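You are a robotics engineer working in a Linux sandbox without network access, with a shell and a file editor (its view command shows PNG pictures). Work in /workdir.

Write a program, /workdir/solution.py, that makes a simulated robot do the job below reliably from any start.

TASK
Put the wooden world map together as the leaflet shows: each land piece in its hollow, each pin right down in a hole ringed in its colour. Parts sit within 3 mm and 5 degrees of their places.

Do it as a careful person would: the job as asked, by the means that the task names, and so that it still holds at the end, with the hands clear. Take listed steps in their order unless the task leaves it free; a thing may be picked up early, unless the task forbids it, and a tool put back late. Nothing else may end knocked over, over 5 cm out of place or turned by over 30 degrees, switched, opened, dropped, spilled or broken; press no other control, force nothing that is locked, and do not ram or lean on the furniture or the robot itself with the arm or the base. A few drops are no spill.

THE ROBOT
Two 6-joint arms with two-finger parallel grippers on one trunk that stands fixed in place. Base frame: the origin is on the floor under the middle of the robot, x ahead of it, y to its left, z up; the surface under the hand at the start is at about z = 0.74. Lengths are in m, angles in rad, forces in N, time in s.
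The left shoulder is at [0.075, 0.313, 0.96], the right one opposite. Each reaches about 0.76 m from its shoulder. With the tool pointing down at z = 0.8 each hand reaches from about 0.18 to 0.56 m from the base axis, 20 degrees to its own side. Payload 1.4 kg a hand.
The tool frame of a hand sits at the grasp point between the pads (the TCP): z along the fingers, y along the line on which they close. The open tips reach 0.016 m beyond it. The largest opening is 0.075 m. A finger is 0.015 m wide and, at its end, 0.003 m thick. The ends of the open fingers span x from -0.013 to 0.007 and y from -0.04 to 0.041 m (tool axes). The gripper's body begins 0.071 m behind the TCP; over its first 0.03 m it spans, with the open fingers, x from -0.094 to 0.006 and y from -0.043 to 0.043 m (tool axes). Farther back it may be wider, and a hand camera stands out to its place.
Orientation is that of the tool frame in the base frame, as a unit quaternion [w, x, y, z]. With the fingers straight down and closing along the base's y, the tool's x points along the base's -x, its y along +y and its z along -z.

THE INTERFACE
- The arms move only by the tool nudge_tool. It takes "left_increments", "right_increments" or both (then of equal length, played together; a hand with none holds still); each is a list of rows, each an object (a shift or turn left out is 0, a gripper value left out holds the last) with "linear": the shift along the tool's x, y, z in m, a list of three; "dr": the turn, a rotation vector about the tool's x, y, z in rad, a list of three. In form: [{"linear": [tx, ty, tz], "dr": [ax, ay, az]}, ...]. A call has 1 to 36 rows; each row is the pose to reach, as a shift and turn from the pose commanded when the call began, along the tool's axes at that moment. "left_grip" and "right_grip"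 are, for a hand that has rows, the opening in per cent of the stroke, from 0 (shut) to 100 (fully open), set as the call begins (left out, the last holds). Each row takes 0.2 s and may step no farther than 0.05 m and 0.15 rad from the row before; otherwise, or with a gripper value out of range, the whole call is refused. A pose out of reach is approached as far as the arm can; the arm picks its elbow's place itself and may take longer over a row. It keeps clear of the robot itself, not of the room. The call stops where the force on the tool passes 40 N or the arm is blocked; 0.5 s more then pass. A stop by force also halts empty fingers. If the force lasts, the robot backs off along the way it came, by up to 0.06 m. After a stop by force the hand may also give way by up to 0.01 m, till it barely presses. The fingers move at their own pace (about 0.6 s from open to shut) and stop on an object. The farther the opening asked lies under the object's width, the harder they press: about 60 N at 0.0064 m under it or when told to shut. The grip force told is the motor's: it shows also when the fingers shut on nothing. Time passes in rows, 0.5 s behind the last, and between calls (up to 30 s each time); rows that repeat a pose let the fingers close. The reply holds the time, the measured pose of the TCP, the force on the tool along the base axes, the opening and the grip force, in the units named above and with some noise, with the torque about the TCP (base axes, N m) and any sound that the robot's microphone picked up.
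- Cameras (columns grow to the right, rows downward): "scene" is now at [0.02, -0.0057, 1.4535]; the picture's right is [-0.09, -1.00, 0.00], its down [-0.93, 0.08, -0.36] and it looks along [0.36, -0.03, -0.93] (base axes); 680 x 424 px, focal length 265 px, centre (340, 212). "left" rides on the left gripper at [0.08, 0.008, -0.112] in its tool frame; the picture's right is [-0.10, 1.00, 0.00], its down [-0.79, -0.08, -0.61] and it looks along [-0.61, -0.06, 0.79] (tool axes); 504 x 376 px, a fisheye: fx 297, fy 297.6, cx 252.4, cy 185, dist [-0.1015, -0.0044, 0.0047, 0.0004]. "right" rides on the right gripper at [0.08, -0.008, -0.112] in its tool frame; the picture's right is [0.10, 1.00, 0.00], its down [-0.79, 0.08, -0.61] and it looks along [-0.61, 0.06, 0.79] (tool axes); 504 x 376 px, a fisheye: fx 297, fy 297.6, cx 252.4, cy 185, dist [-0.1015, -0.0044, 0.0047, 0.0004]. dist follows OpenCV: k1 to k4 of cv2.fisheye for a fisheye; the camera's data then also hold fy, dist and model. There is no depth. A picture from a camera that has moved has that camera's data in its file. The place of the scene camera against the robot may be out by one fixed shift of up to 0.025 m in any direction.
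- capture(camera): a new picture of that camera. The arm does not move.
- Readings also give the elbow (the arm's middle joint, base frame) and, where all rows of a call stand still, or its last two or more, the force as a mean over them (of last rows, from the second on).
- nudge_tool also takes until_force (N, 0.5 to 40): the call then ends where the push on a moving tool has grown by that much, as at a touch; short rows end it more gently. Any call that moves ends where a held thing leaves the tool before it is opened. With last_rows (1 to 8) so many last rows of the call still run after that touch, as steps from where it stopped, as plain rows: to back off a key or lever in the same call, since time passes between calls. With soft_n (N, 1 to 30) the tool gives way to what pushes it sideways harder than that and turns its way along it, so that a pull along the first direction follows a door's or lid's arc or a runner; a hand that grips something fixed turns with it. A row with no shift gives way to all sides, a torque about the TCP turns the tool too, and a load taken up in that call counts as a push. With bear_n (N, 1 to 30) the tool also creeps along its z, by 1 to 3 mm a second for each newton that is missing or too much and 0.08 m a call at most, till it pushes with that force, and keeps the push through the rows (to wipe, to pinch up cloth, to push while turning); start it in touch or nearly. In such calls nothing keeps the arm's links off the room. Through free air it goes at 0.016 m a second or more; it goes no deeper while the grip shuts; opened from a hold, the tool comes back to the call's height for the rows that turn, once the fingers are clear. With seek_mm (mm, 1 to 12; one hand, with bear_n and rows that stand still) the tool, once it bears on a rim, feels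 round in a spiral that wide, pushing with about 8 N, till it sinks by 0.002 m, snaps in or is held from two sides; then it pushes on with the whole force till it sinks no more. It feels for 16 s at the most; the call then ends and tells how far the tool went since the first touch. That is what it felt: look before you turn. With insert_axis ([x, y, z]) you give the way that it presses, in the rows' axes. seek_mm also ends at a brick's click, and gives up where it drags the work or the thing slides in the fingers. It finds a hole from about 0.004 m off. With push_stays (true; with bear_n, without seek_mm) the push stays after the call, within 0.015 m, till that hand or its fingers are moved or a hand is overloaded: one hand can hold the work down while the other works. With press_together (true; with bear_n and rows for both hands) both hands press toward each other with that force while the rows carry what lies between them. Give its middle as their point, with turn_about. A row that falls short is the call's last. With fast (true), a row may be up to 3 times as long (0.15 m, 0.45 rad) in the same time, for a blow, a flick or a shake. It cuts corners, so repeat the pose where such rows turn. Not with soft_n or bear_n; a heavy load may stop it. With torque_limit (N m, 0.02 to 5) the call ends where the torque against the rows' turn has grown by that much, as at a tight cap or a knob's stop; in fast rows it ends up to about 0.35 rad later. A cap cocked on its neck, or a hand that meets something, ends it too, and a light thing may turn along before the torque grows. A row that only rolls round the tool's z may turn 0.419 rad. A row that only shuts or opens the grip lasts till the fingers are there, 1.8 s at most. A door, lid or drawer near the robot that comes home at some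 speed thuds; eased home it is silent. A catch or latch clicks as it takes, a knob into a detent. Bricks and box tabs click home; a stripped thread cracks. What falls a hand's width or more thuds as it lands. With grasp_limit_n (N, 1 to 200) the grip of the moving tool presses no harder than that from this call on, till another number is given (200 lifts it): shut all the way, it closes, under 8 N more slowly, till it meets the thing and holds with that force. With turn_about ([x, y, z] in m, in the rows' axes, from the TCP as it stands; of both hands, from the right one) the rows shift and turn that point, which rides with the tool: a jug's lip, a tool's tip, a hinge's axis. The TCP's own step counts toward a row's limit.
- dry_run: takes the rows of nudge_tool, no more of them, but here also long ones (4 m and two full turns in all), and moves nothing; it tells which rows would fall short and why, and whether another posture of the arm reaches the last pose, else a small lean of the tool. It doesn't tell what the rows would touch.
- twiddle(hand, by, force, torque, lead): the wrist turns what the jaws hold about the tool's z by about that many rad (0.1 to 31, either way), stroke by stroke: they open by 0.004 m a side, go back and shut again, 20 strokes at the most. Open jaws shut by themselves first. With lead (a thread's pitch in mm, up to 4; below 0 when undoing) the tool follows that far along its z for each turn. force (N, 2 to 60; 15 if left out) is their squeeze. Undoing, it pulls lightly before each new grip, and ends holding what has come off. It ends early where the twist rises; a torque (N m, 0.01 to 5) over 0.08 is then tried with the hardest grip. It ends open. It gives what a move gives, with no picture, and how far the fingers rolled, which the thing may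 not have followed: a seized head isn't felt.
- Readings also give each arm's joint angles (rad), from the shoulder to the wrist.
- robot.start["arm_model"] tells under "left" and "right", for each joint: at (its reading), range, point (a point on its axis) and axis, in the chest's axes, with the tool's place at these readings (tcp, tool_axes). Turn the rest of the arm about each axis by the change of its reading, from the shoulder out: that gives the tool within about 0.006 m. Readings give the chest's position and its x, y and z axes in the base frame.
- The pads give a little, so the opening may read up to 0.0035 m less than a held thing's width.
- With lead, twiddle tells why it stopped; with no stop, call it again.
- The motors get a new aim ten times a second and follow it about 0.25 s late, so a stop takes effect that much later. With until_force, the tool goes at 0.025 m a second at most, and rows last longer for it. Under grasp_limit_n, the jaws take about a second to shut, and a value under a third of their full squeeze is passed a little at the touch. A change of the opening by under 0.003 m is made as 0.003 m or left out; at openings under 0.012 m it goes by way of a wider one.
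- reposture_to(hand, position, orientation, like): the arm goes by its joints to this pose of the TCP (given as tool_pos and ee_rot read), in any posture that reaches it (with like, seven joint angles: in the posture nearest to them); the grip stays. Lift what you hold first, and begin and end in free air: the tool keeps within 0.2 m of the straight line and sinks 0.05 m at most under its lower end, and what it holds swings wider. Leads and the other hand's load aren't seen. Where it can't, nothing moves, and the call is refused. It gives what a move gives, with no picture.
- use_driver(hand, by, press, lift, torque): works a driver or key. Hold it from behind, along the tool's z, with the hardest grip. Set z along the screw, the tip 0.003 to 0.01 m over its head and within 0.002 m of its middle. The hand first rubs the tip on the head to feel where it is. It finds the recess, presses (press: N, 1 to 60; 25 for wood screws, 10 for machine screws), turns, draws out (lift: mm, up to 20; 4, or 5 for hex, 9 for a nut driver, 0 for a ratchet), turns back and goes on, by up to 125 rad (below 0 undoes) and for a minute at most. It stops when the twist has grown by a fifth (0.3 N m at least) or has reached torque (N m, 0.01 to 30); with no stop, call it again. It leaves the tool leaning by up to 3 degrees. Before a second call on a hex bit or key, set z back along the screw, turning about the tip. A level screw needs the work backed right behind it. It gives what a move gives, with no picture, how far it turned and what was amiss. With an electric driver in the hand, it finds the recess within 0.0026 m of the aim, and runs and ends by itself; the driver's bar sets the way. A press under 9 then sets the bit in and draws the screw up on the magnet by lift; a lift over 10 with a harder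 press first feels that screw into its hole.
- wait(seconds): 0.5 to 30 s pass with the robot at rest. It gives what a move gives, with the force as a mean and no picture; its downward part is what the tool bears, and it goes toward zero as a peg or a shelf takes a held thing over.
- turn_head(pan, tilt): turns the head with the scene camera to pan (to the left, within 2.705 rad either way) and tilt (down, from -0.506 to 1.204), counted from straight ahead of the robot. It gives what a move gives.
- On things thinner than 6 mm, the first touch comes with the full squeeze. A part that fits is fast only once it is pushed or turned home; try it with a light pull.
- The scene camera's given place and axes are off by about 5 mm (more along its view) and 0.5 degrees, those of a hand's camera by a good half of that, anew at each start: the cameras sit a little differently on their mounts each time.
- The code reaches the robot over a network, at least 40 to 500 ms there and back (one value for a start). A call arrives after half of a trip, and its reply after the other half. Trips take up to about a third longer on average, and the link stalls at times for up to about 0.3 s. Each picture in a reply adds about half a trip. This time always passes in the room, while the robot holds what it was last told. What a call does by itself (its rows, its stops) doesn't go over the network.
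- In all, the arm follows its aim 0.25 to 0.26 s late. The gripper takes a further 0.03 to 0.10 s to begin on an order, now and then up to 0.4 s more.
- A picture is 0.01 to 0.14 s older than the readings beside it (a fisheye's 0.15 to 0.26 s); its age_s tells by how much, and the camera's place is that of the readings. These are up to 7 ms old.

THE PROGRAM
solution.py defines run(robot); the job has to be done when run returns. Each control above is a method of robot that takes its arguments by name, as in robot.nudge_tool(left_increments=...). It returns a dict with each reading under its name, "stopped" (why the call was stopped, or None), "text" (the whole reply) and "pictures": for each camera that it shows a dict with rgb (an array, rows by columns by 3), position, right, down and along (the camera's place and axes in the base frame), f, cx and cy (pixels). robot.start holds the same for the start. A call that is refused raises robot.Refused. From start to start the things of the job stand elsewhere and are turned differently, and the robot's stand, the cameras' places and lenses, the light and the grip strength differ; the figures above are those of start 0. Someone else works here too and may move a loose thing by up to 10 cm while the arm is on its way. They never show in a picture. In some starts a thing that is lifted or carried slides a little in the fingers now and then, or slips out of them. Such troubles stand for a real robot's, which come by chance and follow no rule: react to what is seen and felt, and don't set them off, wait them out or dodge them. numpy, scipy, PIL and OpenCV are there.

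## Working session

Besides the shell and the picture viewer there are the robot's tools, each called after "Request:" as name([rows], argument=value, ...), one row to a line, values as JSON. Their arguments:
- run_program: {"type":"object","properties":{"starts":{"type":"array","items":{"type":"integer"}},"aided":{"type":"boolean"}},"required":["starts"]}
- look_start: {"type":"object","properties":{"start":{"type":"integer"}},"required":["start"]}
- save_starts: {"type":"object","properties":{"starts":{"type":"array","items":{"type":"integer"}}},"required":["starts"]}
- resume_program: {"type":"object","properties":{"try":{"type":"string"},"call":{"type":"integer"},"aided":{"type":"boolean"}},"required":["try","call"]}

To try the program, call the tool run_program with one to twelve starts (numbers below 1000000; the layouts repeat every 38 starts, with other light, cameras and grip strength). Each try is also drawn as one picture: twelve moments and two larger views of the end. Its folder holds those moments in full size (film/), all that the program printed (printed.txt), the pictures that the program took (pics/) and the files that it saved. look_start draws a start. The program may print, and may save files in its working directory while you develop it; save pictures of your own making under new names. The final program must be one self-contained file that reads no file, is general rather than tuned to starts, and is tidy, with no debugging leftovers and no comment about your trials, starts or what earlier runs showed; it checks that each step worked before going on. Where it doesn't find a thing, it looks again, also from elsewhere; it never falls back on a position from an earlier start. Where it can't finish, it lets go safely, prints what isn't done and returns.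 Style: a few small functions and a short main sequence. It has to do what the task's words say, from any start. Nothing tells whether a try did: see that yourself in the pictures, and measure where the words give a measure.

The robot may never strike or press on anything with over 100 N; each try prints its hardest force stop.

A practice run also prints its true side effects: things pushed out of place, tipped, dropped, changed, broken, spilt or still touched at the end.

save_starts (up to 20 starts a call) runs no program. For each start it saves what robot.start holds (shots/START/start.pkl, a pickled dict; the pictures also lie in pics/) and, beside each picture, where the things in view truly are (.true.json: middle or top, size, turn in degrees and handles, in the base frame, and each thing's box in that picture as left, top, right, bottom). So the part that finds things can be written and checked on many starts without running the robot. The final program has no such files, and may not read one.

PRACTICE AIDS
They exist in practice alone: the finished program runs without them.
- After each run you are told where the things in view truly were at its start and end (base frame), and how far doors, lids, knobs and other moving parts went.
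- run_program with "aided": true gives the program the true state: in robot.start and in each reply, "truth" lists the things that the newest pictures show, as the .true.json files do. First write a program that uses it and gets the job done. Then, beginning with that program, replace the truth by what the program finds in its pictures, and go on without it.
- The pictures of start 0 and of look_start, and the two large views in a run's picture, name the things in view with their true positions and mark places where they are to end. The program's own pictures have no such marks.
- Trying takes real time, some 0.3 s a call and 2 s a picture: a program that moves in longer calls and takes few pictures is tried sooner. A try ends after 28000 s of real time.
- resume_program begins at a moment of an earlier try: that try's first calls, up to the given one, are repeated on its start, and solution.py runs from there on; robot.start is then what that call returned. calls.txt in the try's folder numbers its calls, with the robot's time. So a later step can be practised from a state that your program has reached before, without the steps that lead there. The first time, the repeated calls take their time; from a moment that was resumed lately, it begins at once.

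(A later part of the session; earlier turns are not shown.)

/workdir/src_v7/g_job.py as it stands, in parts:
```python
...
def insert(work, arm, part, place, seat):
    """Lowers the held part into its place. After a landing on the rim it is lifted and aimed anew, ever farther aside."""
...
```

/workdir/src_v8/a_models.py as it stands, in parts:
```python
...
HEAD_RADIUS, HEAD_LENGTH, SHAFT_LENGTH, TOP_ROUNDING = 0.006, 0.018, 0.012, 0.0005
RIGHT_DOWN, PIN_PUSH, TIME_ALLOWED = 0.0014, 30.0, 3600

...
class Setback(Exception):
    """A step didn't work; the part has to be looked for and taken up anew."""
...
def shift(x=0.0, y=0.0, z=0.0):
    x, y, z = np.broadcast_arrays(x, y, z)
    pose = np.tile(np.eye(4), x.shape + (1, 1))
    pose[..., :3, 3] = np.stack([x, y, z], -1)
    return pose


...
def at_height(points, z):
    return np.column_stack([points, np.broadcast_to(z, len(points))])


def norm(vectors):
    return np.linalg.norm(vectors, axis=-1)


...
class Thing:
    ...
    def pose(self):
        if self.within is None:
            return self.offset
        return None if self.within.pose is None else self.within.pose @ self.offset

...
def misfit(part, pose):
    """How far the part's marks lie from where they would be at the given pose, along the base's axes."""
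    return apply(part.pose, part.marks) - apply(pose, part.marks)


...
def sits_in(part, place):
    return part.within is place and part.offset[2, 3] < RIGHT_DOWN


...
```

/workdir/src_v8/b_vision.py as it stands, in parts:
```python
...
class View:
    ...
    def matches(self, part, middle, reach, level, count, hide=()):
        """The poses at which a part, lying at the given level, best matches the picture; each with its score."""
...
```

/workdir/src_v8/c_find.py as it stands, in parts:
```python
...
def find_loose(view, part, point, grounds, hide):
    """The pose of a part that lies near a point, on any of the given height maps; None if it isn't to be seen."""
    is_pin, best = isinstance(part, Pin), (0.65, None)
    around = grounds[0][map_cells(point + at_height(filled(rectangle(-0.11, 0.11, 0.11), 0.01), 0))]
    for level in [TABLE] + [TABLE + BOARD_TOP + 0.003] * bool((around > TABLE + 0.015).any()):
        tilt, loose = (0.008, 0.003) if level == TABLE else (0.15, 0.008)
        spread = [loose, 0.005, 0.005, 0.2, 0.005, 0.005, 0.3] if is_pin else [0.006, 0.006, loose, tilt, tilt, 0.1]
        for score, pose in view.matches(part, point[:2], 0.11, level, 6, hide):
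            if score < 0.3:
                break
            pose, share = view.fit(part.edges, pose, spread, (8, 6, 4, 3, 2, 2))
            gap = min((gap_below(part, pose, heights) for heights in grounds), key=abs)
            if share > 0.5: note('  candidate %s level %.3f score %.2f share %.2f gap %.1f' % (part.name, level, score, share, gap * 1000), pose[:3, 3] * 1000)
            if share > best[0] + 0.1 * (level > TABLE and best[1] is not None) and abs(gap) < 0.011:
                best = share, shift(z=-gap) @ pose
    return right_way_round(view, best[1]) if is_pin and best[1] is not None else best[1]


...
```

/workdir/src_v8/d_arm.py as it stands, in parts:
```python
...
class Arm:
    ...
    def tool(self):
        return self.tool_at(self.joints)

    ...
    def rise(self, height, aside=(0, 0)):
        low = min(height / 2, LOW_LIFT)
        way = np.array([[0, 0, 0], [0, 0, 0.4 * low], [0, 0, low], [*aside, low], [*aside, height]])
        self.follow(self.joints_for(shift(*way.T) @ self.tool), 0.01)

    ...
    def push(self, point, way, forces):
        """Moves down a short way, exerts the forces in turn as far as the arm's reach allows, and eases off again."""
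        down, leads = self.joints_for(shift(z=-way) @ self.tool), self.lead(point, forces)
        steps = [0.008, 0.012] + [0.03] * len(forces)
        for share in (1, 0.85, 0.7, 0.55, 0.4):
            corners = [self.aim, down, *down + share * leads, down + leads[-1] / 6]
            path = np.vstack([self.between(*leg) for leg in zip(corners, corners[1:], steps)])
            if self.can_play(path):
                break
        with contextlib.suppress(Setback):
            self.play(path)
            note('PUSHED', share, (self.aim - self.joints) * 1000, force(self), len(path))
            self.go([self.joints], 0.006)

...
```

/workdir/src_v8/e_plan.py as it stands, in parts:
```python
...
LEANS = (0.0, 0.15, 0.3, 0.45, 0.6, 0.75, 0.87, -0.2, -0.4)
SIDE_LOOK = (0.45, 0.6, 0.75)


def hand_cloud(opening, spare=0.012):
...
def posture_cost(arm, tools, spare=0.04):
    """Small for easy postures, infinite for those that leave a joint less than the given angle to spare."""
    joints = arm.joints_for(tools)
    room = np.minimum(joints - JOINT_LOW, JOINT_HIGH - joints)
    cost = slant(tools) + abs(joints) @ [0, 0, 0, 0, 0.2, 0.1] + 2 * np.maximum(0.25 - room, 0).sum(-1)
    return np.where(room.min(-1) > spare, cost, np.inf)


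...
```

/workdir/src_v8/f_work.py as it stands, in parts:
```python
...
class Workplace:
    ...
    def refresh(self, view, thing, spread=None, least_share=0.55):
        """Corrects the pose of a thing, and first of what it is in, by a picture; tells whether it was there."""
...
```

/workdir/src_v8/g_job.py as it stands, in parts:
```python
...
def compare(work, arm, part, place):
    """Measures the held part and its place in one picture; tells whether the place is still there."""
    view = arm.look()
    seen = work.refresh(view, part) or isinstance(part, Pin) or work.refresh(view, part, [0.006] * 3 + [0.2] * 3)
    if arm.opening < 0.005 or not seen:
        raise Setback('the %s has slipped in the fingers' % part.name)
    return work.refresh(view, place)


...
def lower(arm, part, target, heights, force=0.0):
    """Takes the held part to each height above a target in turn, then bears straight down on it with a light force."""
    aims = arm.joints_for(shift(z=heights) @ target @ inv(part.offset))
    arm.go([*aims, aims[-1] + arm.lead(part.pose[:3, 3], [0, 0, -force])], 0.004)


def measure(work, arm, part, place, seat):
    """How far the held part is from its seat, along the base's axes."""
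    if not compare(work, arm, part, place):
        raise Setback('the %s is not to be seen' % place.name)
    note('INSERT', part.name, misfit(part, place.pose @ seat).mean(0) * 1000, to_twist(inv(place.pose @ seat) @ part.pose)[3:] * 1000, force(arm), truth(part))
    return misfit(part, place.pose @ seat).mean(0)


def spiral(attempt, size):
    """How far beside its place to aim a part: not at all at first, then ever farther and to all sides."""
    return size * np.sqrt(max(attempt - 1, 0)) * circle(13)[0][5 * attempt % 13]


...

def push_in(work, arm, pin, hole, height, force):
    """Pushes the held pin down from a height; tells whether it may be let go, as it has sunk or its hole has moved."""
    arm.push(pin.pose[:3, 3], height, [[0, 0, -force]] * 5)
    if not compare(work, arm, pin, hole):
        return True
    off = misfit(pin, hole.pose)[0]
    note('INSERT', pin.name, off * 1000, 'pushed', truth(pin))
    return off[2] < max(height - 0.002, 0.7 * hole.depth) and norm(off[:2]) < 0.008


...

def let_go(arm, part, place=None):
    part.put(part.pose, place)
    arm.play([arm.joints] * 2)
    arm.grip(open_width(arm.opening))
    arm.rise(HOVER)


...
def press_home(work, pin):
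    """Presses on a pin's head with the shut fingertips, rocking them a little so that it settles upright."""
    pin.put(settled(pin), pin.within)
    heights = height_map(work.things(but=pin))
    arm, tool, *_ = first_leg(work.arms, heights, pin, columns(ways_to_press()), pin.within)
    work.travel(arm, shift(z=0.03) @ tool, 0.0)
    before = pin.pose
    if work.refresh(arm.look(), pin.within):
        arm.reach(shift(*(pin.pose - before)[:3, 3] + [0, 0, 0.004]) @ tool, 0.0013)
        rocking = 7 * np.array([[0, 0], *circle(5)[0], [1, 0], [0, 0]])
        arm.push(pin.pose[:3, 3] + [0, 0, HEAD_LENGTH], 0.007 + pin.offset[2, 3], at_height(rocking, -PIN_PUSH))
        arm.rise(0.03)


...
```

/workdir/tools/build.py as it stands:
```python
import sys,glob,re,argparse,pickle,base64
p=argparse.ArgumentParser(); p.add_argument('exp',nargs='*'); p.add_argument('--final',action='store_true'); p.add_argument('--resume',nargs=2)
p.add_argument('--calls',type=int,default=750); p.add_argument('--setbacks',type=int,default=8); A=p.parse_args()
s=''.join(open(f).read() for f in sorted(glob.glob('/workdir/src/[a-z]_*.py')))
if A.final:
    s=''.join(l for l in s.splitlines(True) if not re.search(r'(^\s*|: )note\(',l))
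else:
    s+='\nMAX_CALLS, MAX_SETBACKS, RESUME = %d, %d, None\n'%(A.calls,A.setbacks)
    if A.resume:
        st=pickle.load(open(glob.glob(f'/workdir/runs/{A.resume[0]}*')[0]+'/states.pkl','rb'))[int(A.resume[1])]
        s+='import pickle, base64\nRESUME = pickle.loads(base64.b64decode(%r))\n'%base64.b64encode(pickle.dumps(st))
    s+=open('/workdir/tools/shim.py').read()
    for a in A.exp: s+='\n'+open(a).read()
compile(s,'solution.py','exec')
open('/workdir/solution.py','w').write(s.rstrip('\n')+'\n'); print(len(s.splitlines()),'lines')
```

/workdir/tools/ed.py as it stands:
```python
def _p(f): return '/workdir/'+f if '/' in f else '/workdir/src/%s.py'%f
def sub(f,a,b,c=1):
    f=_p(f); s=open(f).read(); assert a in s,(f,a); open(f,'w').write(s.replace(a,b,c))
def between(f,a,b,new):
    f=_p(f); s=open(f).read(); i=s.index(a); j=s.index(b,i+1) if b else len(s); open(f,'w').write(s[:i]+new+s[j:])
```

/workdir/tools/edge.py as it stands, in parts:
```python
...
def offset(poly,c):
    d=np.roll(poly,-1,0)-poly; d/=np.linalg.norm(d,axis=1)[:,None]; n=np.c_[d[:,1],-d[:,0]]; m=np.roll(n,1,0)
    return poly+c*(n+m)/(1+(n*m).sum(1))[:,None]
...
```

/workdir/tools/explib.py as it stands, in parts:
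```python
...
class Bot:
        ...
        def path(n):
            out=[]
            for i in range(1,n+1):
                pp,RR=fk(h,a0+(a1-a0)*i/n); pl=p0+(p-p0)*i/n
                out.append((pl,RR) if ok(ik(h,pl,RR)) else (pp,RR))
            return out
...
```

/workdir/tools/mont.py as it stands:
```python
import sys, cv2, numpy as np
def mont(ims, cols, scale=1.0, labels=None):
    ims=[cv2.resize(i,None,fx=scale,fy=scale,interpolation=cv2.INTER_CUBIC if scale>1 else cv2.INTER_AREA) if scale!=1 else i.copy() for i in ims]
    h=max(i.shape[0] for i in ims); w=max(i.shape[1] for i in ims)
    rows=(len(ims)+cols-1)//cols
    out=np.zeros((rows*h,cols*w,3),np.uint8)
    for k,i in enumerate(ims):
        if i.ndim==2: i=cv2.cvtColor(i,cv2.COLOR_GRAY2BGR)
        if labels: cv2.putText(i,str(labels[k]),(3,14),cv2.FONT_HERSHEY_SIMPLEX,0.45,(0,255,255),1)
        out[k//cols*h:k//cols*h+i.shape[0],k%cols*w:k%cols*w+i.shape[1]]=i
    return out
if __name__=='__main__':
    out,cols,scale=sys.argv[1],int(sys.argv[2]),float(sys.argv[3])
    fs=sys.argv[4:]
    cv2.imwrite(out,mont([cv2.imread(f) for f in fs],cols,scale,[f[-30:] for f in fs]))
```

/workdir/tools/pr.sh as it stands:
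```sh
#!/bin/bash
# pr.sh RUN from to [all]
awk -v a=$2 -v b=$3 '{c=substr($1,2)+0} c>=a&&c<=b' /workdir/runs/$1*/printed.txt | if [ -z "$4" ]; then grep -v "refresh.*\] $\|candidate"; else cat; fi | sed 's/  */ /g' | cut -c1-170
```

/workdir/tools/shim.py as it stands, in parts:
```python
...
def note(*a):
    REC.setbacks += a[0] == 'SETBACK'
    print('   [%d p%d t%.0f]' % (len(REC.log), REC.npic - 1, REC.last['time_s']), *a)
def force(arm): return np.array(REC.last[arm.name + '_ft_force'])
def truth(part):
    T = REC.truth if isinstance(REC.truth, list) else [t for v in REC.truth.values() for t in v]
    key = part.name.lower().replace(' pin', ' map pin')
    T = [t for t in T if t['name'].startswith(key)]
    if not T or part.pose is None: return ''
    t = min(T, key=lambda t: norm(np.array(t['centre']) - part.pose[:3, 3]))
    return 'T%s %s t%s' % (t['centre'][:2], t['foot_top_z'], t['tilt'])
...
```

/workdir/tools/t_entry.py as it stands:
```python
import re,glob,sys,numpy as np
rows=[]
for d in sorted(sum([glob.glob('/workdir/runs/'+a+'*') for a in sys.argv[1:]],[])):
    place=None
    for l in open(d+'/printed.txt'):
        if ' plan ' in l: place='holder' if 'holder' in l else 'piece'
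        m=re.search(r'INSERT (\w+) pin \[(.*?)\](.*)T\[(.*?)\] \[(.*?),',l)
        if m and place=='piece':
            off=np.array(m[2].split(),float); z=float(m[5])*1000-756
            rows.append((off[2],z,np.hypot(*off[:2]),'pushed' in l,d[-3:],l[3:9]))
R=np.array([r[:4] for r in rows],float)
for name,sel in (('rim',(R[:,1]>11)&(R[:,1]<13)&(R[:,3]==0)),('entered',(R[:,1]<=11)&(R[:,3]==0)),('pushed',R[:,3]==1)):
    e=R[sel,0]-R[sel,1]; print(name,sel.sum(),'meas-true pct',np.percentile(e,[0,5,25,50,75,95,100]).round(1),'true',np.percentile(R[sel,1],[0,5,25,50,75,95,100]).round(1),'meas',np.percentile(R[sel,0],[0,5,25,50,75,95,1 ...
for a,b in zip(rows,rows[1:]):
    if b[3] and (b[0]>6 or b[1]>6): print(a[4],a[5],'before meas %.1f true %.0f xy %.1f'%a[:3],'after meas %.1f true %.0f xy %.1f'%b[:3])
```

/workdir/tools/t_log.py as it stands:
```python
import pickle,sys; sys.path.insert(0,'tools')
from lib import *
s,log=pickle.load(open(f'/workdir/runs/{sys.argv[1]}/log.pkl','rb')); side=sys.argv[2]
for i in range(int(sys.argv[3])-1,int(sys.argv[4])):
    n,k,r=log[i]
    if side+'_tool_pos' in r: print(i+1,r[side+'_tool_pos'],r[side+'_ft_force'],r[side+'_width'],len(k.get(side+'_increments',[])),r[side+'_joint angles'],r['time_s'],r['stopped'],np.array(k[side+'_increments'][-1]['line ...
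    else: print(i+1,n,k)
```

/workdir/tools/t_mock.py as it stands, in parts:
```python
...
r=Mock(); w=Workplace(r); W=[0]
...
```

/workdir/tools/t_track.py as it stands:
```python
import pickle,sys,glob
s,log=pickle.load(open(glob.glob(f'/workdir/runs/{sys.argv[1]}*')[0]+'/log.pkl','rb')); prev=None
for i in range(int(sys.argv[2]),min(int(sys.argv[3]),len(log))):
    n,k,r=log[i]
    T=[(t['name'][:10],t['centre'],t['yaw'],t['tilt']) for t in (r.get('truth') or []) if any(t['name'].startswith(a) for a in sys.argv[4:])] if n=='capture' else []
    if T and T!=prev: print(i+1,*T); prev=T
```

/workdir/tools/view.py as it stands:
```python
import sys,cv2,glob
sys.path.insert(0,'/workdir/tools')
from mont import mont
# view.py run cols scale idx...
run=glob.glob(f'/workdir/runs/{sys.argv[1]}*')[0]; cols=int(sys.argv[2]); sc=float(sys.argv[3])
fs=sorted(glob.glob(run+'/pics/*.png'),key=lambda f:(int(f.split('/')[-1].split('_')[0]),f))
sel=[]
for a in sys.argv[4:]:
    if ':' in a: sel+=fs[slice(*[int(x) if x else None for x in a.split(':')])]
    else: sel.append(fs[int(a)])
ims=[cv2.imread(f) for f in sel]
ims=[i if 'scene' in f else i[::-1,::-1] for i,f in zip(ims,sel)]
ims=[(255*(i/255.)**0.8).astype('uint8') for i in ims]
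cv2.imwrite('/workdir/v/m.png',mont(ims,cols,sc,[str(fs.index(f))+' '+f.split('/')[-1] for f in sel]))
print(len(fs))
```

```bash
cd /workdir && cat >> tools/t_entry.py <<'E'
for name,sel in (('rim',(R[:,1]>11)&(R[:,1]<13)&(R[:,3]==0)),('entered',(R[:,1]<=11)&(R[:,1]>3)&(R[:,3]==0))):
    print(name,sel.sum(),'xy',np.percentile(R[sel,2],[0,5,10,25,50,75,90,95,100]).round(1))
print([ (r[4],r[5],round(r[0],1),round(r[2],1)) for r in rows if 11<r[1]<13 and r[0]<10.8 and not r[3]])
print([ (r[4],r[5],round(r[0],1),round(r[1]),round(r[2],1)) for r in rows if 3<r[1]<=11 and r[0]>9.6 and not r[3]])
E
python tools/t_entry.py 031 030 029 027; tools/pr.sh 031_start369 800 835
```

```text
rim 67 meas-true pct [-5.9 -1.2 -0.6 -0.3  0.2  0.9  2.8] true [12. 12. 12. 12. 12. 12. 12.] meas [ 6.1 10.8 11.4 11.7 12.2 12.9 14.8]
entered 270 meas-true pct [-5.  -2.3 -0.9 -0.3  0.1  0.6  3.3] true [ 0.  0.  0.  7.  8. 11. 11.] meas [-3.  -1.6 -0.3  7.2  8.4 11.2 11.8]
pushed 82 meas-true pct [-6.4 -2.4 -1.2 -0.7 -0.4  0.   1.8] true [0. 0. 0. 0. 0. 1. 9.] meas [-3.4 -2.1 -1.1 -0.7 -0.4  0.9  8.6]
369 [809 p before meas 8.7 true 9 xy 0.5 after meas 8.6 true 9 xy 0.2
rim 67 xy [ 0.4  0.6  0.9  1.4  1.9  2.9  4.   6.1 12.9]
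entered 188 xy [ 0.1  0.1  0.2  0.3  0.5  0.8  2.   3.1 12.4]
[('246', '[402 p', np.float64(6.1), np.float64(0.4)), ('253', '[459 p', np.float64(10.7), np.float64(1.2)), ('253', '[461 p', np.float64(10.8), np.float64(2.0)), ('253', '[464 p', np.float64(10.8), np.float64(2.4)), ('301', '[314 p', np.float64(10.8), np.float64(4.3)), ('322', '[557 p', np.float64(10.4), np.float64(1.7))]
[('246', '[261 p', np.float64(11.2), 11, np.float64(11.5)), ('246', '[357 p', np.float64(10.3), 7, np.float64(2.6)), ('322', '[440 p', np.float64(11.5), 11, np.float64(1.0)), ('322', '[442 p', np.float64(11.5), 11, np.float64(1.0)), ('322', '[444 p', np.float64(11.5), 11, np.float64(1.1)), ('322', '[446 p', np.float64(11.5), 11, np.float64(1.9)), ('322', '[448 p', np.float64(11.8), 11, np.float64(2.6)), ('322', '[453 p', np.float64(11.2), 11, np.float64(0.9)), ('322', '[461 p', np.float64(11.5), 11, np.float64(2.2)), ('322', '[464 p', np.float64(11.4), 11, np.float64(3.4)), ('322', '[466 p', np.float64(11.2), 11, np.float64(2.8)), ('322', '[471 p', np.float64(11.3), 11, np.float64(2.8)), ('322', '[476 p', np.float64(11.3), 11, np.float64(4.2)), ('322', '[479 p', np.float64(10.9), 11, np.float64(7.5)), ('322', '[484 p', np.float64(11.3), 11, np.float64(4.7)), ('322', '[487 p', np.float64(11.3), 11, np.float64(4.6)), ('322', '[492 p', np.float64(11.1), 11, np.float64(3.8)), ('322', '[495 p', np.float64(11.1), 11, np.float64(5.0)), ('350', '[229 p', np.float64(11.4), 11, np.float64(2.2)), ('350', '[377 p', np.float64(10.8), 10, np.float64(2.2))]
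 [804 p244 t1773] INSERT red pin [-2.75 -3.13 18.05] [-4.88 -4.19 -6.38] [-0.6 0.4 0.2] T[0.38, -0.02] [0.774, 0.805] t1
 [806 p245 t1777] INSERT red pin [-1.44 -3.01 11.41] [ -7.34 3.39 -11.57] [-0.5 1. 6.8] T[0.382, -0.02] [0.768, 0.798] t0
 [809 p246 t1784] INSERT red pin [-0.37 -0.28 8.74] [ -1.2 0.95 -11.82] [-0.7 -0.2 4.4] T[0.383, -0.017] [0.765, 0.795] t0
 [811 p246 t1789] PUSHED 1 [ 7.3 46.03 10.51 -31.38 -8.15 -2.76] [-2. 1.3 8.1] 17
 [813 p247 t1791] INSERT red pin [ 0.17 -0.18 8.55] pushed T[0.383, -0.017] [0.765, 0.795] t1
 [816 p248 t1798] INSERT red pin [-0.85 0.38 7.63] [ 13.23 0.11 -21.74] [ 1.7 -1.2 7.2] T[0.381, -0.016] [0.767, 0.797] t1
 [818 p248 t1803] PUSHED 1 [ 6.39 31.59 12.13 -26.81 -4.68 0. ] [-0.7 1.3 1.9] 17
 [820 p249 t1804] INSERT red pin [-0.66 0.42 -0.38] pushed T[0.38, -0.019] [0.762, 0.792] t0
 [823 p249 t1811] plan red pin right to hole in North America [ 0.37 -0.02] cost 0.48 hold 0 lean 0.16 leeway 0.0
 [827 p250 t1829] refresh North America 0.19 [ -0.55 0.49 -0.01 -0.36 -2.45 -10.79] UNSEEN
 [829 p251 t1832] CHECK red pin [ 0.2 0.14 -0.74] proud 0.2 T[0.377, -0.022] [0.761, 0.791] t0
 [833 p252 t1839] CHECK Greenland [ 0.03 -0.04 -0.42] app 0.3 top -0.1 T[0.439, -0.091] [0.754, 0.768] t0
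 [833 p252 t1839] pins []
 [835 p253 t1843] CHECK South America [-0.09 0.67 -1.08] app 0.6 top -0.5 T[0.304, -0.091] [0.754, 0.768] t0
 [835 p253 t1843] CHECK green pin [-0.02 0.12 -1.04] proud 0.1 T[0.317, -0.089] [0.756, 0.786] t0
 [835 p253 t1843] pins ['green']
```

```bash
cd /workdir && python tools/t_log.py 031_start369 right 806 822 | cut -c1-220; python tools/t_track.py 031_start369 800 830 north red | cut -c1-200
```

```text
806 capture {'camera': 'left'}
807 [0.0324, -0.5091, 0.9924] [-0.1, 0.0, -0.3] 0.075 0 [-1.702, -0.145, 0.0, 1.899, 1.3, 1.571, -0.003] 1780.6 None  []
808 [0.0324, -0.5091, 0.9924] [-0.1, -0.8, 0.6] 0.075 0 [-1.702, -0.145, 0.0, 1.899, 1.3, 1.571, -0.003] 1784.5 None  []
809 capture {'camera': 'left'}
810 dry_run {'left_increments': [{'linear': [-0.0016818174704876787, -0.0027397367643179904, -0.004574495649708132], 'dr': [-0.001615887090244294, -0.009714593001603383, 0.0048680610899052386]}, {'linear': [-0.0032976327
811 [0.0324, -0.5091, 0.9924] [0.8, -0.2, 0.2] 0.075 0 [-1.702, -0.145, 0.0, 1.899, 1.3, 1.571, -0.003] 1789.3 None  []
812 [0.0324, -0.5091, 0.9924] [-0.1, 0.4, -0.7] 0.075 0 [-1.702, -0.145, 0.0, 1.899, 1.3, 1.571, -0.003] 1791.1 None  []
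813 capture {'camera': 'left'}
814 [0.0324, -0.5091, 0.9924] [0.7, -0.4, -0.2] 0.075 0 [-1.702, -0.145, 0.0, 1.899, 1.3, 1.571, -0.003] 1794.2 None  []
815 [0.0324, -0.5091, 0.9924] [0.9, -0.2, -0.2] 0.075 0 [-1.702, -0.145, 0.0, 1.899, 1.3, 1.571, -0.003] 1798.1 None  []
816 capture {'camera': 'left'}
817 dry_run {'left_increments': [{'linear': [-0.0009009160743058131, -0.0024915038961861036, -0.006054190003835114], 'dr': [-0.0015314279786166093, -0.007304850694020436, 0.004102606033530485]}, {'linear': [-0.0017038647
818 [0.0324, -0.5091, 0.9924] [0.6, -0.8, -0.3] 0.075 0 [-1.702, -0.145, 0.0, 1.899, 1.3, 1.571, -0.003] 1802.8 None  []
819 [0.0324, -0.5091, 0.9924] [-0.3, -0.2, 0.8] 0.075 0 [-1.702, -0.145, 0.0, 1.899, 1.3, 1.571, -0.003] 1804.4 None  []
820 capture {'camera': 'left'}
821 [0.0324, -0.5091, 0.9924] [-0.3, -0.4, -0.5] 0.075 0 [-1.702, -0.145, 0.0, 1.899, 1.3, 1.571, -0.003] 1805.9 None  []
822 [0.0324, -0.5091, 0.9924] [-0.7, 0.0, 0.7] 0.075 0 [-1.702, -0.145, 0.0, 1.899, 1.3, 1.571, -0.003] 1807.6 None  []
802 ('north amer', [0.387, -0.019, 0.77], -84.0, 0) ('red map pi', [0.38, -0.02, 0.806], -119.0, 1) ('red map pi', [0.425, -0.19, 0.771], -125.0, 0)
804 ('north amer', [0.387, -0.019, 0.77], -84.0, 0) ('red map pi', [0.38, -0.02, 0.79], -119.0, 1) ('red map pi', [0.425, -0.19, 0.771], -125.0, 0)
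806 ('north amer', [0.387, -0.019, 0.77], -84.0, 0) ('red map pi', [0.382, -0.02, 0.783], -119.0, 0) ('red map pi', [0.425, -0.19, 0.771], -125.0, 0)
809 ('north amer', [0.387, -0.018, 0.77], -84.0, 0) ('red map pi', [0.383, -0.017, 0.78], -119.0, 0) ('red map pi', [0.425, -0.19, 0.771], -125.0, 0)
813 ('north amer', [0.387, -0.018, 0.77], -84.0, 0) ('red map pi', [0.383, -0.017, 0.78], -119.0, 1) ('red map pi', [0.425, -0.19, 0.771], -125.0, 0)
816 ('north amer', [0.385, -0.018, 0.775], -83.0, 0) ('red map pi', [0.381, -0.016, 0.782], -119.0, 1) ('red map pi', [0.425, -0.19, 0.771], -125.0, 0)
820 ('north amer', [0.383, -0.02, 0.776], -83.0, 0) ('red map pi', [0.38, -0.019, 0.777], -120.0, 0) ('red map pi', [0.425, -0.19, 0.771], -125.0, 0)
827 ('north amer', [0.38, -0.023, 0.775], -83.0, 0) ('red map pi', [0.377, -0.022, 0.776], -120.0, 0) ('red map pi', [0.425, -0.19, 0.771], -125.0, 0)
```

```bash
cd /workdir && python tools/view.py 031_start369 2 1.2 246 247 248 249 && ls v
```

```text
286
a.png
board_mosaic.png
m.png
m1.png
m2.png
m3.png
p1.txt
p2.txt
```

```bash
cd /workdir && python tools/t_log.py 031_start369 left 805 822 | grep -v "capture\|dry_run" | cut -c1-160; tools/pr.sh 031_start369 785 803
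```

```text
805 [0.3761, -0.0222, 0.804] [-0.5, 1.0, 6.8] 0.0106 16 [0.778, 1.0, 0.0, 1.038, 1.072, 1.532, 0.031] 1777.1 None [ 3.72  4.76 25.9 ] []
807 [0.3721, -0.0218, 0.8117] [0.1, -0.2, -1.2] 0.0106 12 [0.784, 0.986, 0.0, 1.035, 1.096, 1.534, 0.033] 1780.6 None [ -3.89  -6.1  -31.27] []
808 [0.3767, -0.0197, 0.8014] [-0.7, -0.2, 4.4] 0.0106 16 [0.775, 1.004, 0.0, 1.044, 1.068, 1.536, 0.028] 1784.5 None [ 5.37  8.52 30.88] []
811 [0.3754, -0.0214, 0.8009] [-2.0, 1.3, 8.1] 0.0106 17 [0.782, 0.993, 0.0, 1.063, 1.051, 1.545, 0.03] 1789.3 None [ 0.06 -4.88  5.6 ] []
812 [0.3749, -0.0213, 0.8027] [3.1, -1.9, 0.3] 0.0106 5 [0.784, 0.99, 0.0, 1.063, 1.052, 1.548, 0.03] 1791.1 None [ -3.6   -2.96 -22.93] []
814 [0.3727, -0.021, 0.8115] [-0.7, 1.0, -0.7] 0.0106 10 [0.791, 0.979, 0.0, 1.047, 1.087, 1.555, 0.03] 1794.2 None [  0.03  -0.69 -15.06] []
815 [0.3759, -0.0194, 0.8032] [1.7, -1.2, 7.2] 0.0106 16 [0.775, 1.002, 0.0, 1.04, 1.079, 1.534, 0.03] 1798.1 None [ 3.31  7.27 32.45] []
818 [0.3742, -0.0207, 0.7978] [-0.7, 1.3, 1.9] 0.0106 17 [0.78, 1.011, 0.0, 1.047, 1.065, 1.538, 0.03] 1802.8 None [ 1.33 -4.3   2.66] []
819 [0.3721, -0.0228, 0.799] [-1.7, 1.6, 0.1] 0.0106 4 [0.787, 1.009, 0.0, 1.047, 1.066, 1.539, 0.033] 1804.4 None [ -2.6   -2.8  -16.93] []
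821 [0.3694, -0.0257, 0.799] [-0.5, 0.2, 0.0] 0.0106 2 [0.796, 1.007, 0.0, 1.045, 1.066, 1.539, 0.04] 1805.9 None [ 0.08 -3.01 -1.1 ] []
822 [0.3687, -0.025, 0.7976] [0.6, -0.8, -0.6] 0.0237 4 [0.796, 1.009, 0.0, 1.054, 1.061, 1.539, 0.038] 1807.6 None [-0. -0.  0.] []
 [785 p238 t1734] PUSHED 1 [ 2.47 34.3 8.25 -1.75 -2.33 -1.02] [-0.9 -1.8 4.4] 28
 [789 p239 t1742] CHECK blue pin [-0.17 -0.11 -0.87] proud 0.2 T[0.385, -0.049] [0.756, 0.786] t0
 [789 p239 t1742] BRING red pin hole in North America cpu 64
 [789 p239 t1742] plan red pin left to hole in North America [ 0.38 -0.02] cost 0.03 hold 0 lean 0.01 leeway 0.0
 [793 p240 t1757] at [ -0.04 -2.95 -3.06 -2.59 -10.02 3.65] [-0.1 -0.3 1.1]
 [797 p241 t1761] at [-0.46 -0.94 -0.52 1.88 3.19 -0.03] [-0.3 0.5 0.6]
 [798 p241 t1763] width 12.0 10.6
```

View /workdir/v/m.png

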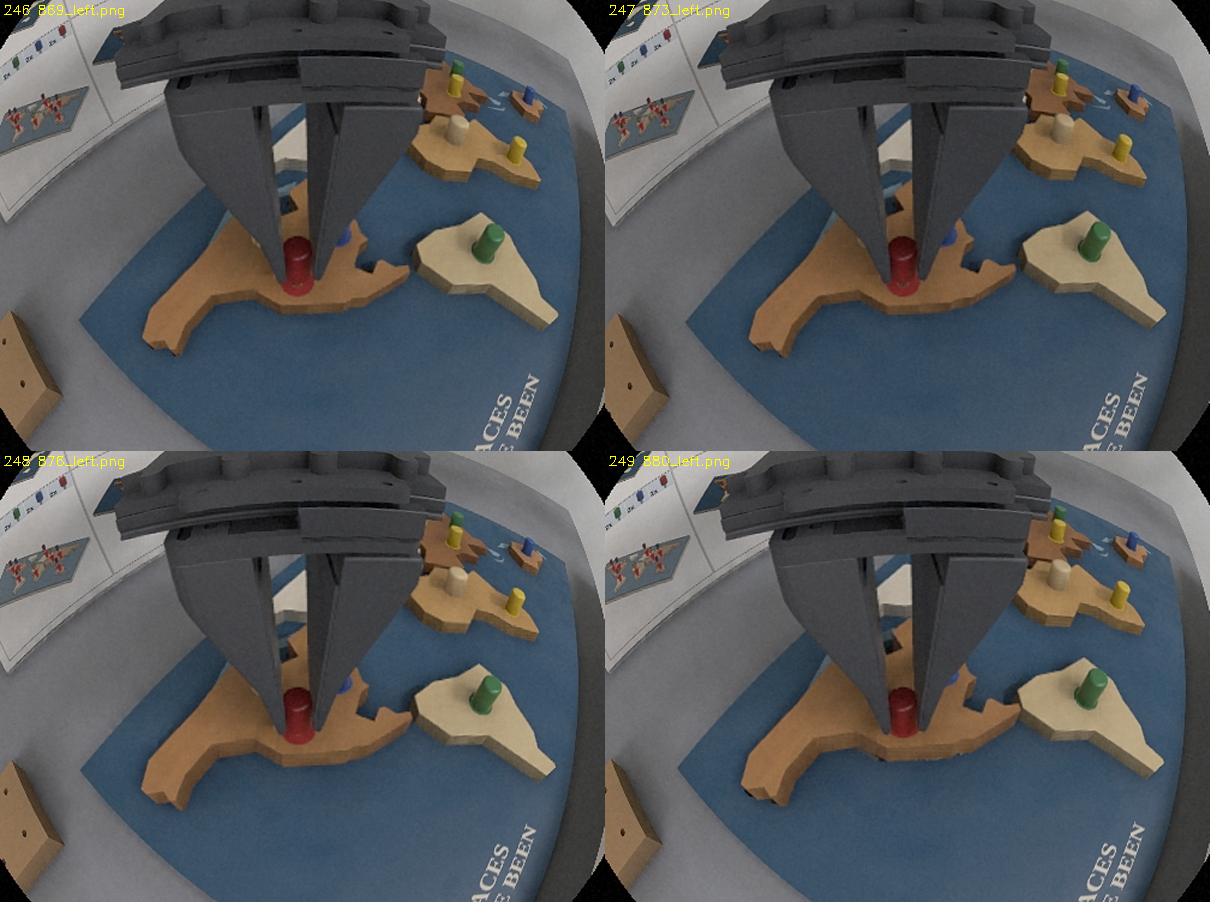

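```bash
cd /workdir && cat > /tmp/e.py <<'E'
import sys; sys.path.insert(0,'tools')
from ed import *
sub('e_plan',"2 * np.maximum(0.25 - room, 0).sum(-1)","2 * np.maximum(EASY_ROOM - room, 0).sum(-1)")
sub('e_plan',"SIDE_LOOK = (0.45, 0.6, 0.75)\n","SIDE_LOOK = (0.45, 0.6, 0.75)\nEASY_ROOM = np.array([0.25, 0.25, 0.45, 0.25, 0.25, 0.25])\n")
sub('a_models',"RIGHT_DOWN, PIN_PUSH, TIME_ALLOWED = 0.0014, 30.0, 3600","RIGHT_DOWN, PIN_PUSHES, TIME_ALLOWED = 0.0014, (30.0, 35.0), 3600")
sub('g_job',"""    seen = work.refresh(view, part) or isinstance(part, Pin) or work.refresh(view, part, [0.006] * 3 + [0.2] * 3)
""","""    seen = (work.refresh(view, part) or isinstance(part, Pin) or work.refresh(view, part, [0.006] * 3 + [0.2] * 3)
            or work.refresh(view, part, least_share=0.3))
""")
between('g_job',"def push_in(","def let_go(",'''def push_in(work, arm, pin, hole, height, forces):
    """Pushes the held pin down from a height; tells whether it may be let go, as it is in or its hole has moved."""
    for force in forces:
        arm.push(pin.pose[:3, 3], height, [[0, 0, -force]] * 5)
        if not compare(work, arm, pin, hole):
            return True
        off = misfit(pin, hole.pose)[0]
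        note('INSERT', pin.name, off * 1000, 'pushed', truth(pin))
        if norm(off[:2]) > 0.008 or off[2] < max(height - 0.002, 0.6 * hole.depth):
            return norm(off[:2]) < 0.008
    return max(height, off[2]) < 0.83 * hole.depth


def stick_pin(work, arm, pin, hole, seat):
    """Sets the held pin's point into a hole and pushes it in. After a landing on the rim it is lifted and aimed anew."""
    target, lean, forces = hole.pose @ seat, arm.tool[:2, 2], PIN_PUSHES if hole.colour else (2.0,)
    lower(arm, pin, target, [hole.depth + 0.003])
    off = measure(work, arm, pin, hole, seat)
    rim = hole.depth + np.clip(hole.depth + 0.003 - off[2], -0.007, 0.003)
    for attempt in range(14):
        target = shift(*0.8 * (spiral(attempt, 0.0015) - 0.004 * lean * (lean @ lean) - off[:2])) @ target
        lower(arm, pin, target, (hole.depth + 0.01, rim - 0.001, rim - 0.005), forces[0] / 6)
        off = measure(work, arm, pin, hole, seat)
        entered = off[2] < hole.depth + min(0.0004 * attempt - 0.002, 0) and norm(off[:2]) < 0.006
        if entered and push_in(work, arm, pin, hole, off[2], forces):
            return
        arm.rise(max(hole.depth - off[2], 0) + 0.01)
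        if norm(off[:2]) > 0.008:
            lower(arm, pin, target, (hole.depth + 0.01, hole.depth + 0.003))
            off = measure(work, arm, pin, hole, seat)
    raise Setback("the %s doesn't go into the %s" % (pin.name, hole.name))


''')
sub('g_job',"""        arm.push(pin.pose[:3, 3] + [0, 0, HEAD_LENGTH], 0.007 + pin.offset[2, 3], at_height(rocking, -PIN_PUSH))
""","""        force = min(PIN_PUSHES) if sits_in(pin, pin.within) else max(PIN_PUSHES)
        arm.push(pin.pose[:3, 3] + [0, 0, HEAD_LENGTH], 0.007 + pin.offset[2, 3], at_height(rocking, -force))
""")
sub('c_find',"view.matches(part, point[:2], 0.11, level, 6, hide)","view.matches(part, point[:2], 0.14 if is_pin else 0.11, level, 6, hide)")
E
python /tmp/e.py; sed -i 's/^def force(arm)/def ft(arm)/' tools/shim.py; sed -i 's/force(arm)/ft(arm)/; s/force(self)/ft(self)/' src/*.py; grep -n "ft(" src/*.py | grep -v "shift(\|lift(" | cut -c1-100
cat >> tools/t_entry.py <<'E'
e=np.array([r[0] for r in rows if 3<r[1]<=10 and not r[3]]); print('entered meas top',np.sort(e)[-12:].round(1))
E
python tools/t_entry.py 031 030 029 027 | tail -1; python tools/build.py --calls 1100 --setbacks 8; time python tools/t_mock.py 029_start321 | tail -5
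```

```text
src/d_arm.py:170:            note('PUSHED', share, (self.aim - self.joints) * 1000, ft(self), len(pa
src/g_job.py:16:    note('at', to_twist(inv(tool) @ arm.tool) * 1000, ft(arm))
src/g_job.py:104:    note('INSERT', part.name, misfit(part, place.pose @ seat).mean(0) * 1000, to_tw
entered meas top [ 8.9  9.   9.   9.   9.2  9.2  9.3  9.3  9.3  9.3 10.3 10.8]
1766 linesTraceback (most recent call last):
  File "/workdir/tools/t_mock.py", line 52, in <module>
    lib.run(r); print(r.calls,r.t)
    ~~~~~~~^^^
  File "/workdir/src/g_job.py", line 328, in run
    if place_pieces(work) or attempt:
       ~~~~~~~~~~~~^^^^^^
  File "/workdir/src/g_job.py", line 286, in place_pieces
    bring(work, piece, piece.hollow)
    ~~~~~^^^^^^^^^^^^^^^^^^^^^^^^^^^
  File "/workdir/src/g_job.py", line 253, in bring
    advance(work, part, goal)
    ~~~~~~~^^^^^^^^^^^^^^^^^^
  File "/workdir/src/g_job.py", line 207, in advance
    carry(work, part, goal)
    ~~~~~^^^^^^^^^^^^^^^^^^
  File "/workdir/src/g_job.py", line 174, in carry
    (grasp_lying if isinstance(part, Pin) and part.within is None else grasp)(work, arm, part, tool, width)
    ~~~~~~~~~~~~~~~~~~~~~~~~~~~~~~~~~~~~~~~~~~~~~~~~~~~~~~~~~~~~~~~~~~~~~~~~~^^^^^^^^^^^^^^^^^^^^^^^^^^^^^^
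  File "/workdir/src/g_job.py", line 32, in grasp
    descend(arm, shift(z=0.022) @ tool, 0.0045)
    ~~~~~~~^^^^^^^^^^^^^^^^^^^^^^^^^^^^^^^^^^^^
  File "/workdir/src/g_job.py", line 16, in descend
    note('at', to_twist(inv(tool) @ arm.tool) * 1000, ft(arm))
                                                      ^^
NameError: name 'ft' is not defined

real	0m1.110s
user	0m1.219s
sys	0m0.065s
```

```bash
cd /workdir && grep -n "force" tools/lib.py tools/t_mock.py | cut -c1-200; python - <<'E'
import sys; sys.path.insert(0,'tools')
from ed import *
sub('g_job',"    return max(height, off[2]) < 0.83 * hole.depth","    return off[2] < hole.depth - 0.002")
E
```

```text
tools/t_mock.py:49:lib.force=lambda a:0
```

```bash
cd /workdir && sed -i 's/lib.force=/lib.ft=/' tools/t_mock.py; python tools/build.py --calls 1100 --setbacks 8; time python tools/t_mock.py 029_start321 | tail -4; python -c "
for L in (23,37,24,10,12,16,14,18,19,25,26,11): print(L, 380+L, end='; ')"
```

```text
1766 lines
The map is complete.
331 1058.6000000000017
23 403; 37 417; 24 404; 10 390; 12 392; 16 396; 14 394; 18 398; 19 399; 25 405; 26 406; 11 391; 
real	0m7.305s
user	0m7.344s
sys	0m0.119s
```

Request:
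run_program(starts=[403,417,404,390,392,396,394,398,399,405,406,391], aided=true)

```text
start 403: the program ran to its end; ended at 1631 s after 630 calls; force stops 0; side effects: none; picture: runs/032_start403/film.png
truly, at the start (base frame, m): map board middle [0.446, -0.063, 0.749], turned -95.0 degrees; north america piece middle [0.312, 0.272, 0.756], turned -99.0 degrees; south america piece middle [0.45, 0.394, 0.747], turned -174.0 degrees; greenland piece middle [0.44, 0.266, 0.747], turned -68.0 degrees; africa piece middle [0.473, -0.413, 0.756], turned -92.0 degrees; europe piece middle [0.491, -0.514, 0.747], turned 9.0 degrees; asia piece middle [0.287, -0.43, 0.756], turned -87.0 degrees; blue map pin middle [0.544, 0.323, 0.761], turned -94.0 degrees; green map pin middle [0.541, 0.287, 0.761], turned -94.0 degrees; red map pin middle [0.539, 0.251, 0.761], turned -94.0 degrees; yellow map pin middle [0.537, 0.215, 0.761], turned -94.0 degrees; blue map pin middle [0.58, 0.32, 0.761], turned -94.0 degrees; green map pin middle [0.577, 0.284, 0.761], turned -94.0 degrees; red map pin middle [0.575, 0.248, 0.761], turned -94.0 degrees; yellow map pin middle [0.573, 0.213, 0.761], turned -94.0 degrees; pin holder middle [0.558, 0.268, 0.749], turned -94.0 degrees
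truly, at the end (base frame, m): map board middle [0.446, -0.063, 0.749], turned -95.0 degrees; north america piece middle [0.498, 0.071, 0.77], turned -95.0 degrees; south america piece middle [0.403, 0.016, 0.761], turned -95.0 degrees; greenland piece middle [0.534, -0.01, 0.761], turned -94.0 degrees; africa piece middle [0.427, -0.075, 0.77], turned -95.0 degrees; europe piece middle [0.503, -0.09, 0.761], turned -95.0 degrees; asia piece middle [0.477, -0.185, 0.77], turned -95.0 degrees; australia piece middle [0.378, -0.209, 0.761], turned -95.0 degrees; blue map pin middle [0.379, -0.209, 0.771], turned -155.0 degrees; green map pin middle [0.416, 0.015, 0.771], turned -104.0 degrees; red map pin middle [0.495, 0.073, 0.771], turned -145.0 degrees; yellow map pin middle [0.401, -0.084, 0.771], turned 8.0 degrees; blue map pin middle [0.491, 0.042, 0.771], turned -114.0 degrees; green map pin middle [0.462, -0.187, 0.771], turned -144.0 degrees; red map pin middle [0.503, -0.105, 0.771], turned -135.0 degrees; yellow map pin middle [0.46, -0.148, 0.771], turned -124.0 degrees
                                                                                                                                                                                                                                                                                                                                                                                                                                                                                                                                                                                                                                                                                                                                                                                                                                                                                                                                                                                                                                                                                                                                                                                                                                                                                                                                                 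                                                                                                                                                                                                                                                                                                                                                                                                                                                                                                                                                                                                                                                                                                                                                                                                                                                                                                                                                                                                                                                                                                                                                                                                      
real 3258 s, cpu 41 s, setbacks 2 undone []

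start 417: the program ran to its end; ended at 1172 s after 535 calls; force stops 0; side effects: none; picture: runs/032_start417/film.png
truly, at the start (base frame, m): map board middle [0.322, -0.206, 0.749], turned -93.0 degrees; north america piece middle [0.254, 0.163, 0.756], turned -96.0 degrees; south america piece middle [0.379, 0.25, 0.747], turned 83.0 degrees; greenland piece middle [0.392, 0.071, 0.747], turned -79.0 degrees; africa piece middle [0.339, -0.516, 0.756], turned -83.0 degrees; europe piece middle [0.48, -0.554, 0.747], turned -128.0 degrees; asia piece middle [0.184, -0.555, 0.756], turned -102.0 degrees; australia piece middle [0.539, -0.455, 0.747], turned -104.0 degrees; blue map pin middle [0.505, 0.218, 0.761], turned -110.0 degrees; green map pin middle [0.493, 0.184, 0.761], turned -110.0 degrees; red map pin middle [0.48, 0.15, 0.761], turned -110.0 degrees; yellow map pin middle [0.468, 0.116, 0.761], turned -110.0 degrees; blue map pin middle [0.539, 0.206, 0.761], turned -110.0 degrees; green map pin middle [0.526, 0.172, 0.761], turned -110.0 degrees; red map pin middle [0.514, 0.138, 0.761], turned -110.0 degrees; yellow map pin middle [0.502, 0.104, 0.761], turned -110.0 degrees
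truly, at the end (base frame, m): map board middle [0.322, -0.206, 0.749], turned -93.0 degrees; north america piece middle [0.368, -0.07, 0.77], turned -93.0 degrees; south america piece middle [0.275, -0.129, 0.761], turned -93.0 degrees; greenland piece middle [0.408, -0.151, 0.761], turned -92.0 degrees; africa piece middle [0.304, -0.218, 0.77], turned -92.0 degrees; europe piece middle [0.379, -0.231, 0.761], turned -92.0 degrees; asia piece middle [0.358, -0.328, 0.77], turned -92.0 degrees; australia piece middle [0.26, -0.355, 0.761], turned -93.0 degrees; blue map pin middle [0.362, -0.099, 0.771], turned 108.0 degrees; green map pin middle [0.288, -0.13, 0.771], turned -83.0 degrees; red map pin middle [0.365, -0.068, 0.771], turned 157.0 degrees; yellow map pin middle [0.278, -0.227, 0.771], turned -152.0 degrees; blue map pin middle [0.261, -0.355, 0.771], turned -173.0 degrees; green map pin middle [0.343, -0.33, 0.771], turned -113.0 degrees; red map pin middle [0.38, -0.245, 0.771], turned -141.0 degrees; yellow map pin middle [0.339, -0.291, 0.771], turned -92.0 degrees
                                                                                                                                                                                                                                                                                                                                                                                                                                                                                                                                                                                                                                                                                                                                                                                                                                                                                                                                                                                                                                                                                                                                                                                                                                                                                                                                               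                                                                                                                                                                                                                                                                                                                                                                                                                                                                                                                                                                                                                                                                                                                                                                                                                                                                                                                                                                                                                                                                                                                                                                                                        
real 2336 s, cpu 28 s, setbacks 1 undone []

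start 404: the program ran to its end; ended at 1194 s after 594 calls; force stops 0; side effects: none; picture: runs/032_start404/film.png
truly, at the start (base frame, m): map board middle [0.428, 0.043, 0.749], turned -85.0 degrees; north america piece middle [0.298, 0.351, 0.756], turned -70.0 degrees; south america piece middle [0.557, 0.54, 0.747], turned -115.0 degrees; greenland piece middle [0.445, 0.32, 0.747], turned -152.0 degrees; africa piece middle [0.553, -0.269, 0.756], turned -78.0 degrees; europe piece middle [0.529, -0.376, 0.747], turned -179.0 degrees; asia piece middle [0.369, -0.366, 0.756], turned -97.0 degrees; australia piece middle [0.635, -0.059, 0.747], turned -30.0 degrees; blue map pin middle [0.443, 0.377, 0.746], turned 174.0 degrees; green map pin middle [0.561, 0.354, 0.761], turned -88.0 degrees; red map pin middle [0.562, 0.318, 0.761], turned -88.0 degrees; yellow map pin middle [0.564, 0.282, 0.761], turned -88.0 degrees; blue map pin middle [0.596, 0.391, 0.761], turned -88.0 degrees; green map pin middle [0.597, 0.355, 0.761], turned -88.0 degrees; red map pin middle [0.598, 0.319, 0.761], turned -88.0 degrees; yellow map pin middle [0.599, 0.283, 0.761], turned -88.0 degrees
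truly, at the end (base frame, m): map board middle [0.428, 0.043, 0.749], turned -85.0 degrees; north america piece middle [0.457, 0.184, 0.77], turned -86.0 degrees; south america piece middle [0.372, 0.114, 0.761], turned -86.0 degrees; greenland piece middle [0.507, 0.11, 0.761], turned -85.0 degrees; africa piece middle [0.411, 0.029, 0.77], turned -85.0 degrees; europe piece middle [0.487, 0.026, 0.761], turned -85.0 degrees; asia piece middle [0.478, -0.072, 0.77], turned -86.0 degrees; australia piece middle [0.383, -0.111, 0.761], turned -85.0 degrees; blue map pin middle [0.454, 0.154, 0.771], turned 154.0 degrees; green map pin middle [0.384, 0.115, 0.771], turned -36.0 degrees; red map pin middle [0.453, 0.186, 0.771], turned -16.0 degrees; yellow map pin middle [0.387, 0.016, 0.771], turned -35.0 degrees; blue map pin middle [0.384, -0.112, 0.771], turned -146.0 degrees; green map pin middle [0.463, -0.077, 0.771], turned -137.0 degrees; red map pin middle [0.49, 0.011, 0.771], turned -125.0 degrees; yellow map pin middle [0.455, -0.038, 0.771], turned -126.0 degrees
                                                                                                                                                                                                                                                                                                                                                                                                                                                                                                                                                                                                                                                                                                                                                                                                                                                                                                                                                                                                                                                                                                                                                                                                                                                                                                                                                       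                                                                                                                                                                                                                                                                                                                                                                                                                                                                                                                                                                                                                                                                                                                                                                                                                                                                                                                                                                                                                                                                                                                                                                                                
real 2537 s, cpu 33 s, setbacks 2 undone []

start 390: the program ran to its end; ended at 1143 s after 540 calls; force stops 0; side effects: none; picture: runs/032_start390/film.png
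truly, at the start (base frame, m): map board middle [0.336, -0.155, 0.749], turned -91.0 degrees; north america piece middle [0.214, 0.189, 0.756], turned -101.0 degrees; south america piece middle [0.296, 0.328, 0.747], turned 86.0 degrees; greenland piece middle [0.333, 0.187, 0.747], turned -55.0 degrees; africa piece middle [0.436, -0.459, 0.756], turned -69.0 degrees; europe piece middle [0.325, -0.635, 0.747], turned -177.0 degrees; asia piece middle [0.196, -0.543, 0.756], turned -86.0 degrees; australia piece middle [0.558, -0.549, 0.747], turned 101.0 degrees; blue map pin middle [0.459, 0.259, 0.761], turned -99.0 degrees; green map pin middle [0.454, 0.223, 0.761], turned -99.0 degrees; red map pin middle [0.448, 0.188, 0.761], turned -99.0 degrees; yellow map pin middle [0.443, 0.152, 0.761], turned -99.0 degrees; blue map pin middle [0.495, 0.253, 0.761], turned -99.0 degrees; green map pin middle [0.489, 0.218, 0.761], turned -99.0 degrees; red map pin middle [0.484, 0.182, 0.761], turned -99.0 degrees; yellow map pin middle [0.478, 0.147, 0.761], turned -99.0 degrees
truly, at the end (base frame, m): map board middle [0.336, -0.155, 0.749], turned -91.0 degrees; north america piece middle [0.378, -0.017, 0.77], turned -91.0 degrees; south america piece middle [0.287, -0.079, 0.761], turned -91.0 degrees; greenland piece middle [0.42, -0.096, 0.761], turned -90.0 degrees; africa piece middle [0.317, -0.167, 0.77], turned -91.0 degrees; europe piece middle [0.393, -0.178, 0.761], turned -90.0 degrees; asia piece middle [0.375, -0.275, 0.77], turned -91.0 degrees; australia piece middle [0.278, -0.304, 0.761], turned -91.0 degrees; blue map pin middle [0.279, -0.305, 0.771], turned -161.0 degrees; green map pin middle [0.361, -0.278, 0.771], turned -151.0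 degrees; red map pin middle [0.395, -0.192, 0.771], turned -131.0 degrees; yellow map pin middle [0.356, -0.239, 0.771], turned -101.0 degrees; blue map pin middle [0.372, -0.046, 0.771], turned -62.0 degrees; green map pin middle [0.3, -0.08, 0.771], turned -121.0 degrees; red map pin middle [0.374, -0.015, 0.771], turned -121.0 degrees; yellow map pin middle [0.292, -0.177, 0.771], turned -140.0 degrees
                                                                                                                                                                                                                                                                                                                                                                                                                                                                                                                                                                                                                                                                                                                                                                                                                                                                                                                                                                                                                                                                                                                                                                                                                                                                                                                                                                                                                                                                                                                                                                                                                                                                                                                                                                                                                                                                                                                                                                                                                                                                      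                                                                                                                                                                                                                                                                                                                                                                                                                                                                                 
real 2336 s, cpu 27 s, setbacks 1 undone []

start 392: the program ran to its end; ended at 1290 s after 546 calls; force stops 0; side effects: none; picture: runs/032_start392/film.png
truly, at the start (base frame, m): map board middle [0.322, -0.122, 0.749], turned -91.0 degrees; north america piece middle [0.271, 0.207, 0.756], turned -90.0 degrees; south america piece middle [0.298, 0.382, 0.747], turned -101.0 degrees; greenland piece middle [0.427, 0.213, 0.747], turned 34.0 degrees; africa piece middle [0.349, -0.47, 0.756], turned -76.0 degrees; europe piece middle [0.317, -0.641, 0.747], turned -115.0 degrees; asia piece middle [0.186, -0.503, 0.756], turned -100.0 degrees; australia piece middle [0.459, -0.495, 0.747], turned 136.0 degrees; blue map pin middle [0.58, 0.24, 0.761], turned -77.0 degrees; green map pin middle [0.588, 0.205, 0.761], turned -77.0 degrees; red map pin middle [0.596, 0.169, 0.761], turned -77.0 degrees; yellow map pin middle [0.604, 0.134, 0.761], turned -77.0 degrees; blue map pin middle [0.615, 0.248, 0.761], turned -77.0 degrees; green map pin middle [0.623, 0.213, 0.761], turned -77.0 degrees; red map pin middle [0.631, 0.178, 0.761], turned -77.0 degrees; yellow map pin middle [0.639, 0.143, 0.761], turned -77.0 degrees
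truly, at the end (base frame, m): map board middle [0.322, -0.122, 0.749], turned -91.0 degrees; north america piece middle [0.364, 0.016, 0.77], turned -92.0 degrees; south america piece middle [0.274, -0.045, 0.761], turned -91.0 degrees; greenland piece middle [0.407, -0.064, 0.761], turned -92.0 degrees; africa piece middle [0.303, -0.135, 0.77], turned -90.0 degrees; europe piece middle [0.38, -0.145, 0.761], turned -91.0 degrees; asia piece middle [0.36, -0.243, 0.77], turned -91.0 degrees; australia piece middle [0.264, -0.272, 0.761], turned -91.0 degrees; yellow map pin middle [0.278, -0.145, 0.771], turned -130.0 degrees; blue map pin middle [0.265, -0.272, 0.771], turned -144.0 degrees; green map pin middle [0.345, -0.245, 0.771], turned -132.0 degrees; red map pin middle [0.381, -0.159, 0.771], turned -122.0 degrees; yellow map pin middle [0.34, -0.206, 0.771], turned -121.0 degrees
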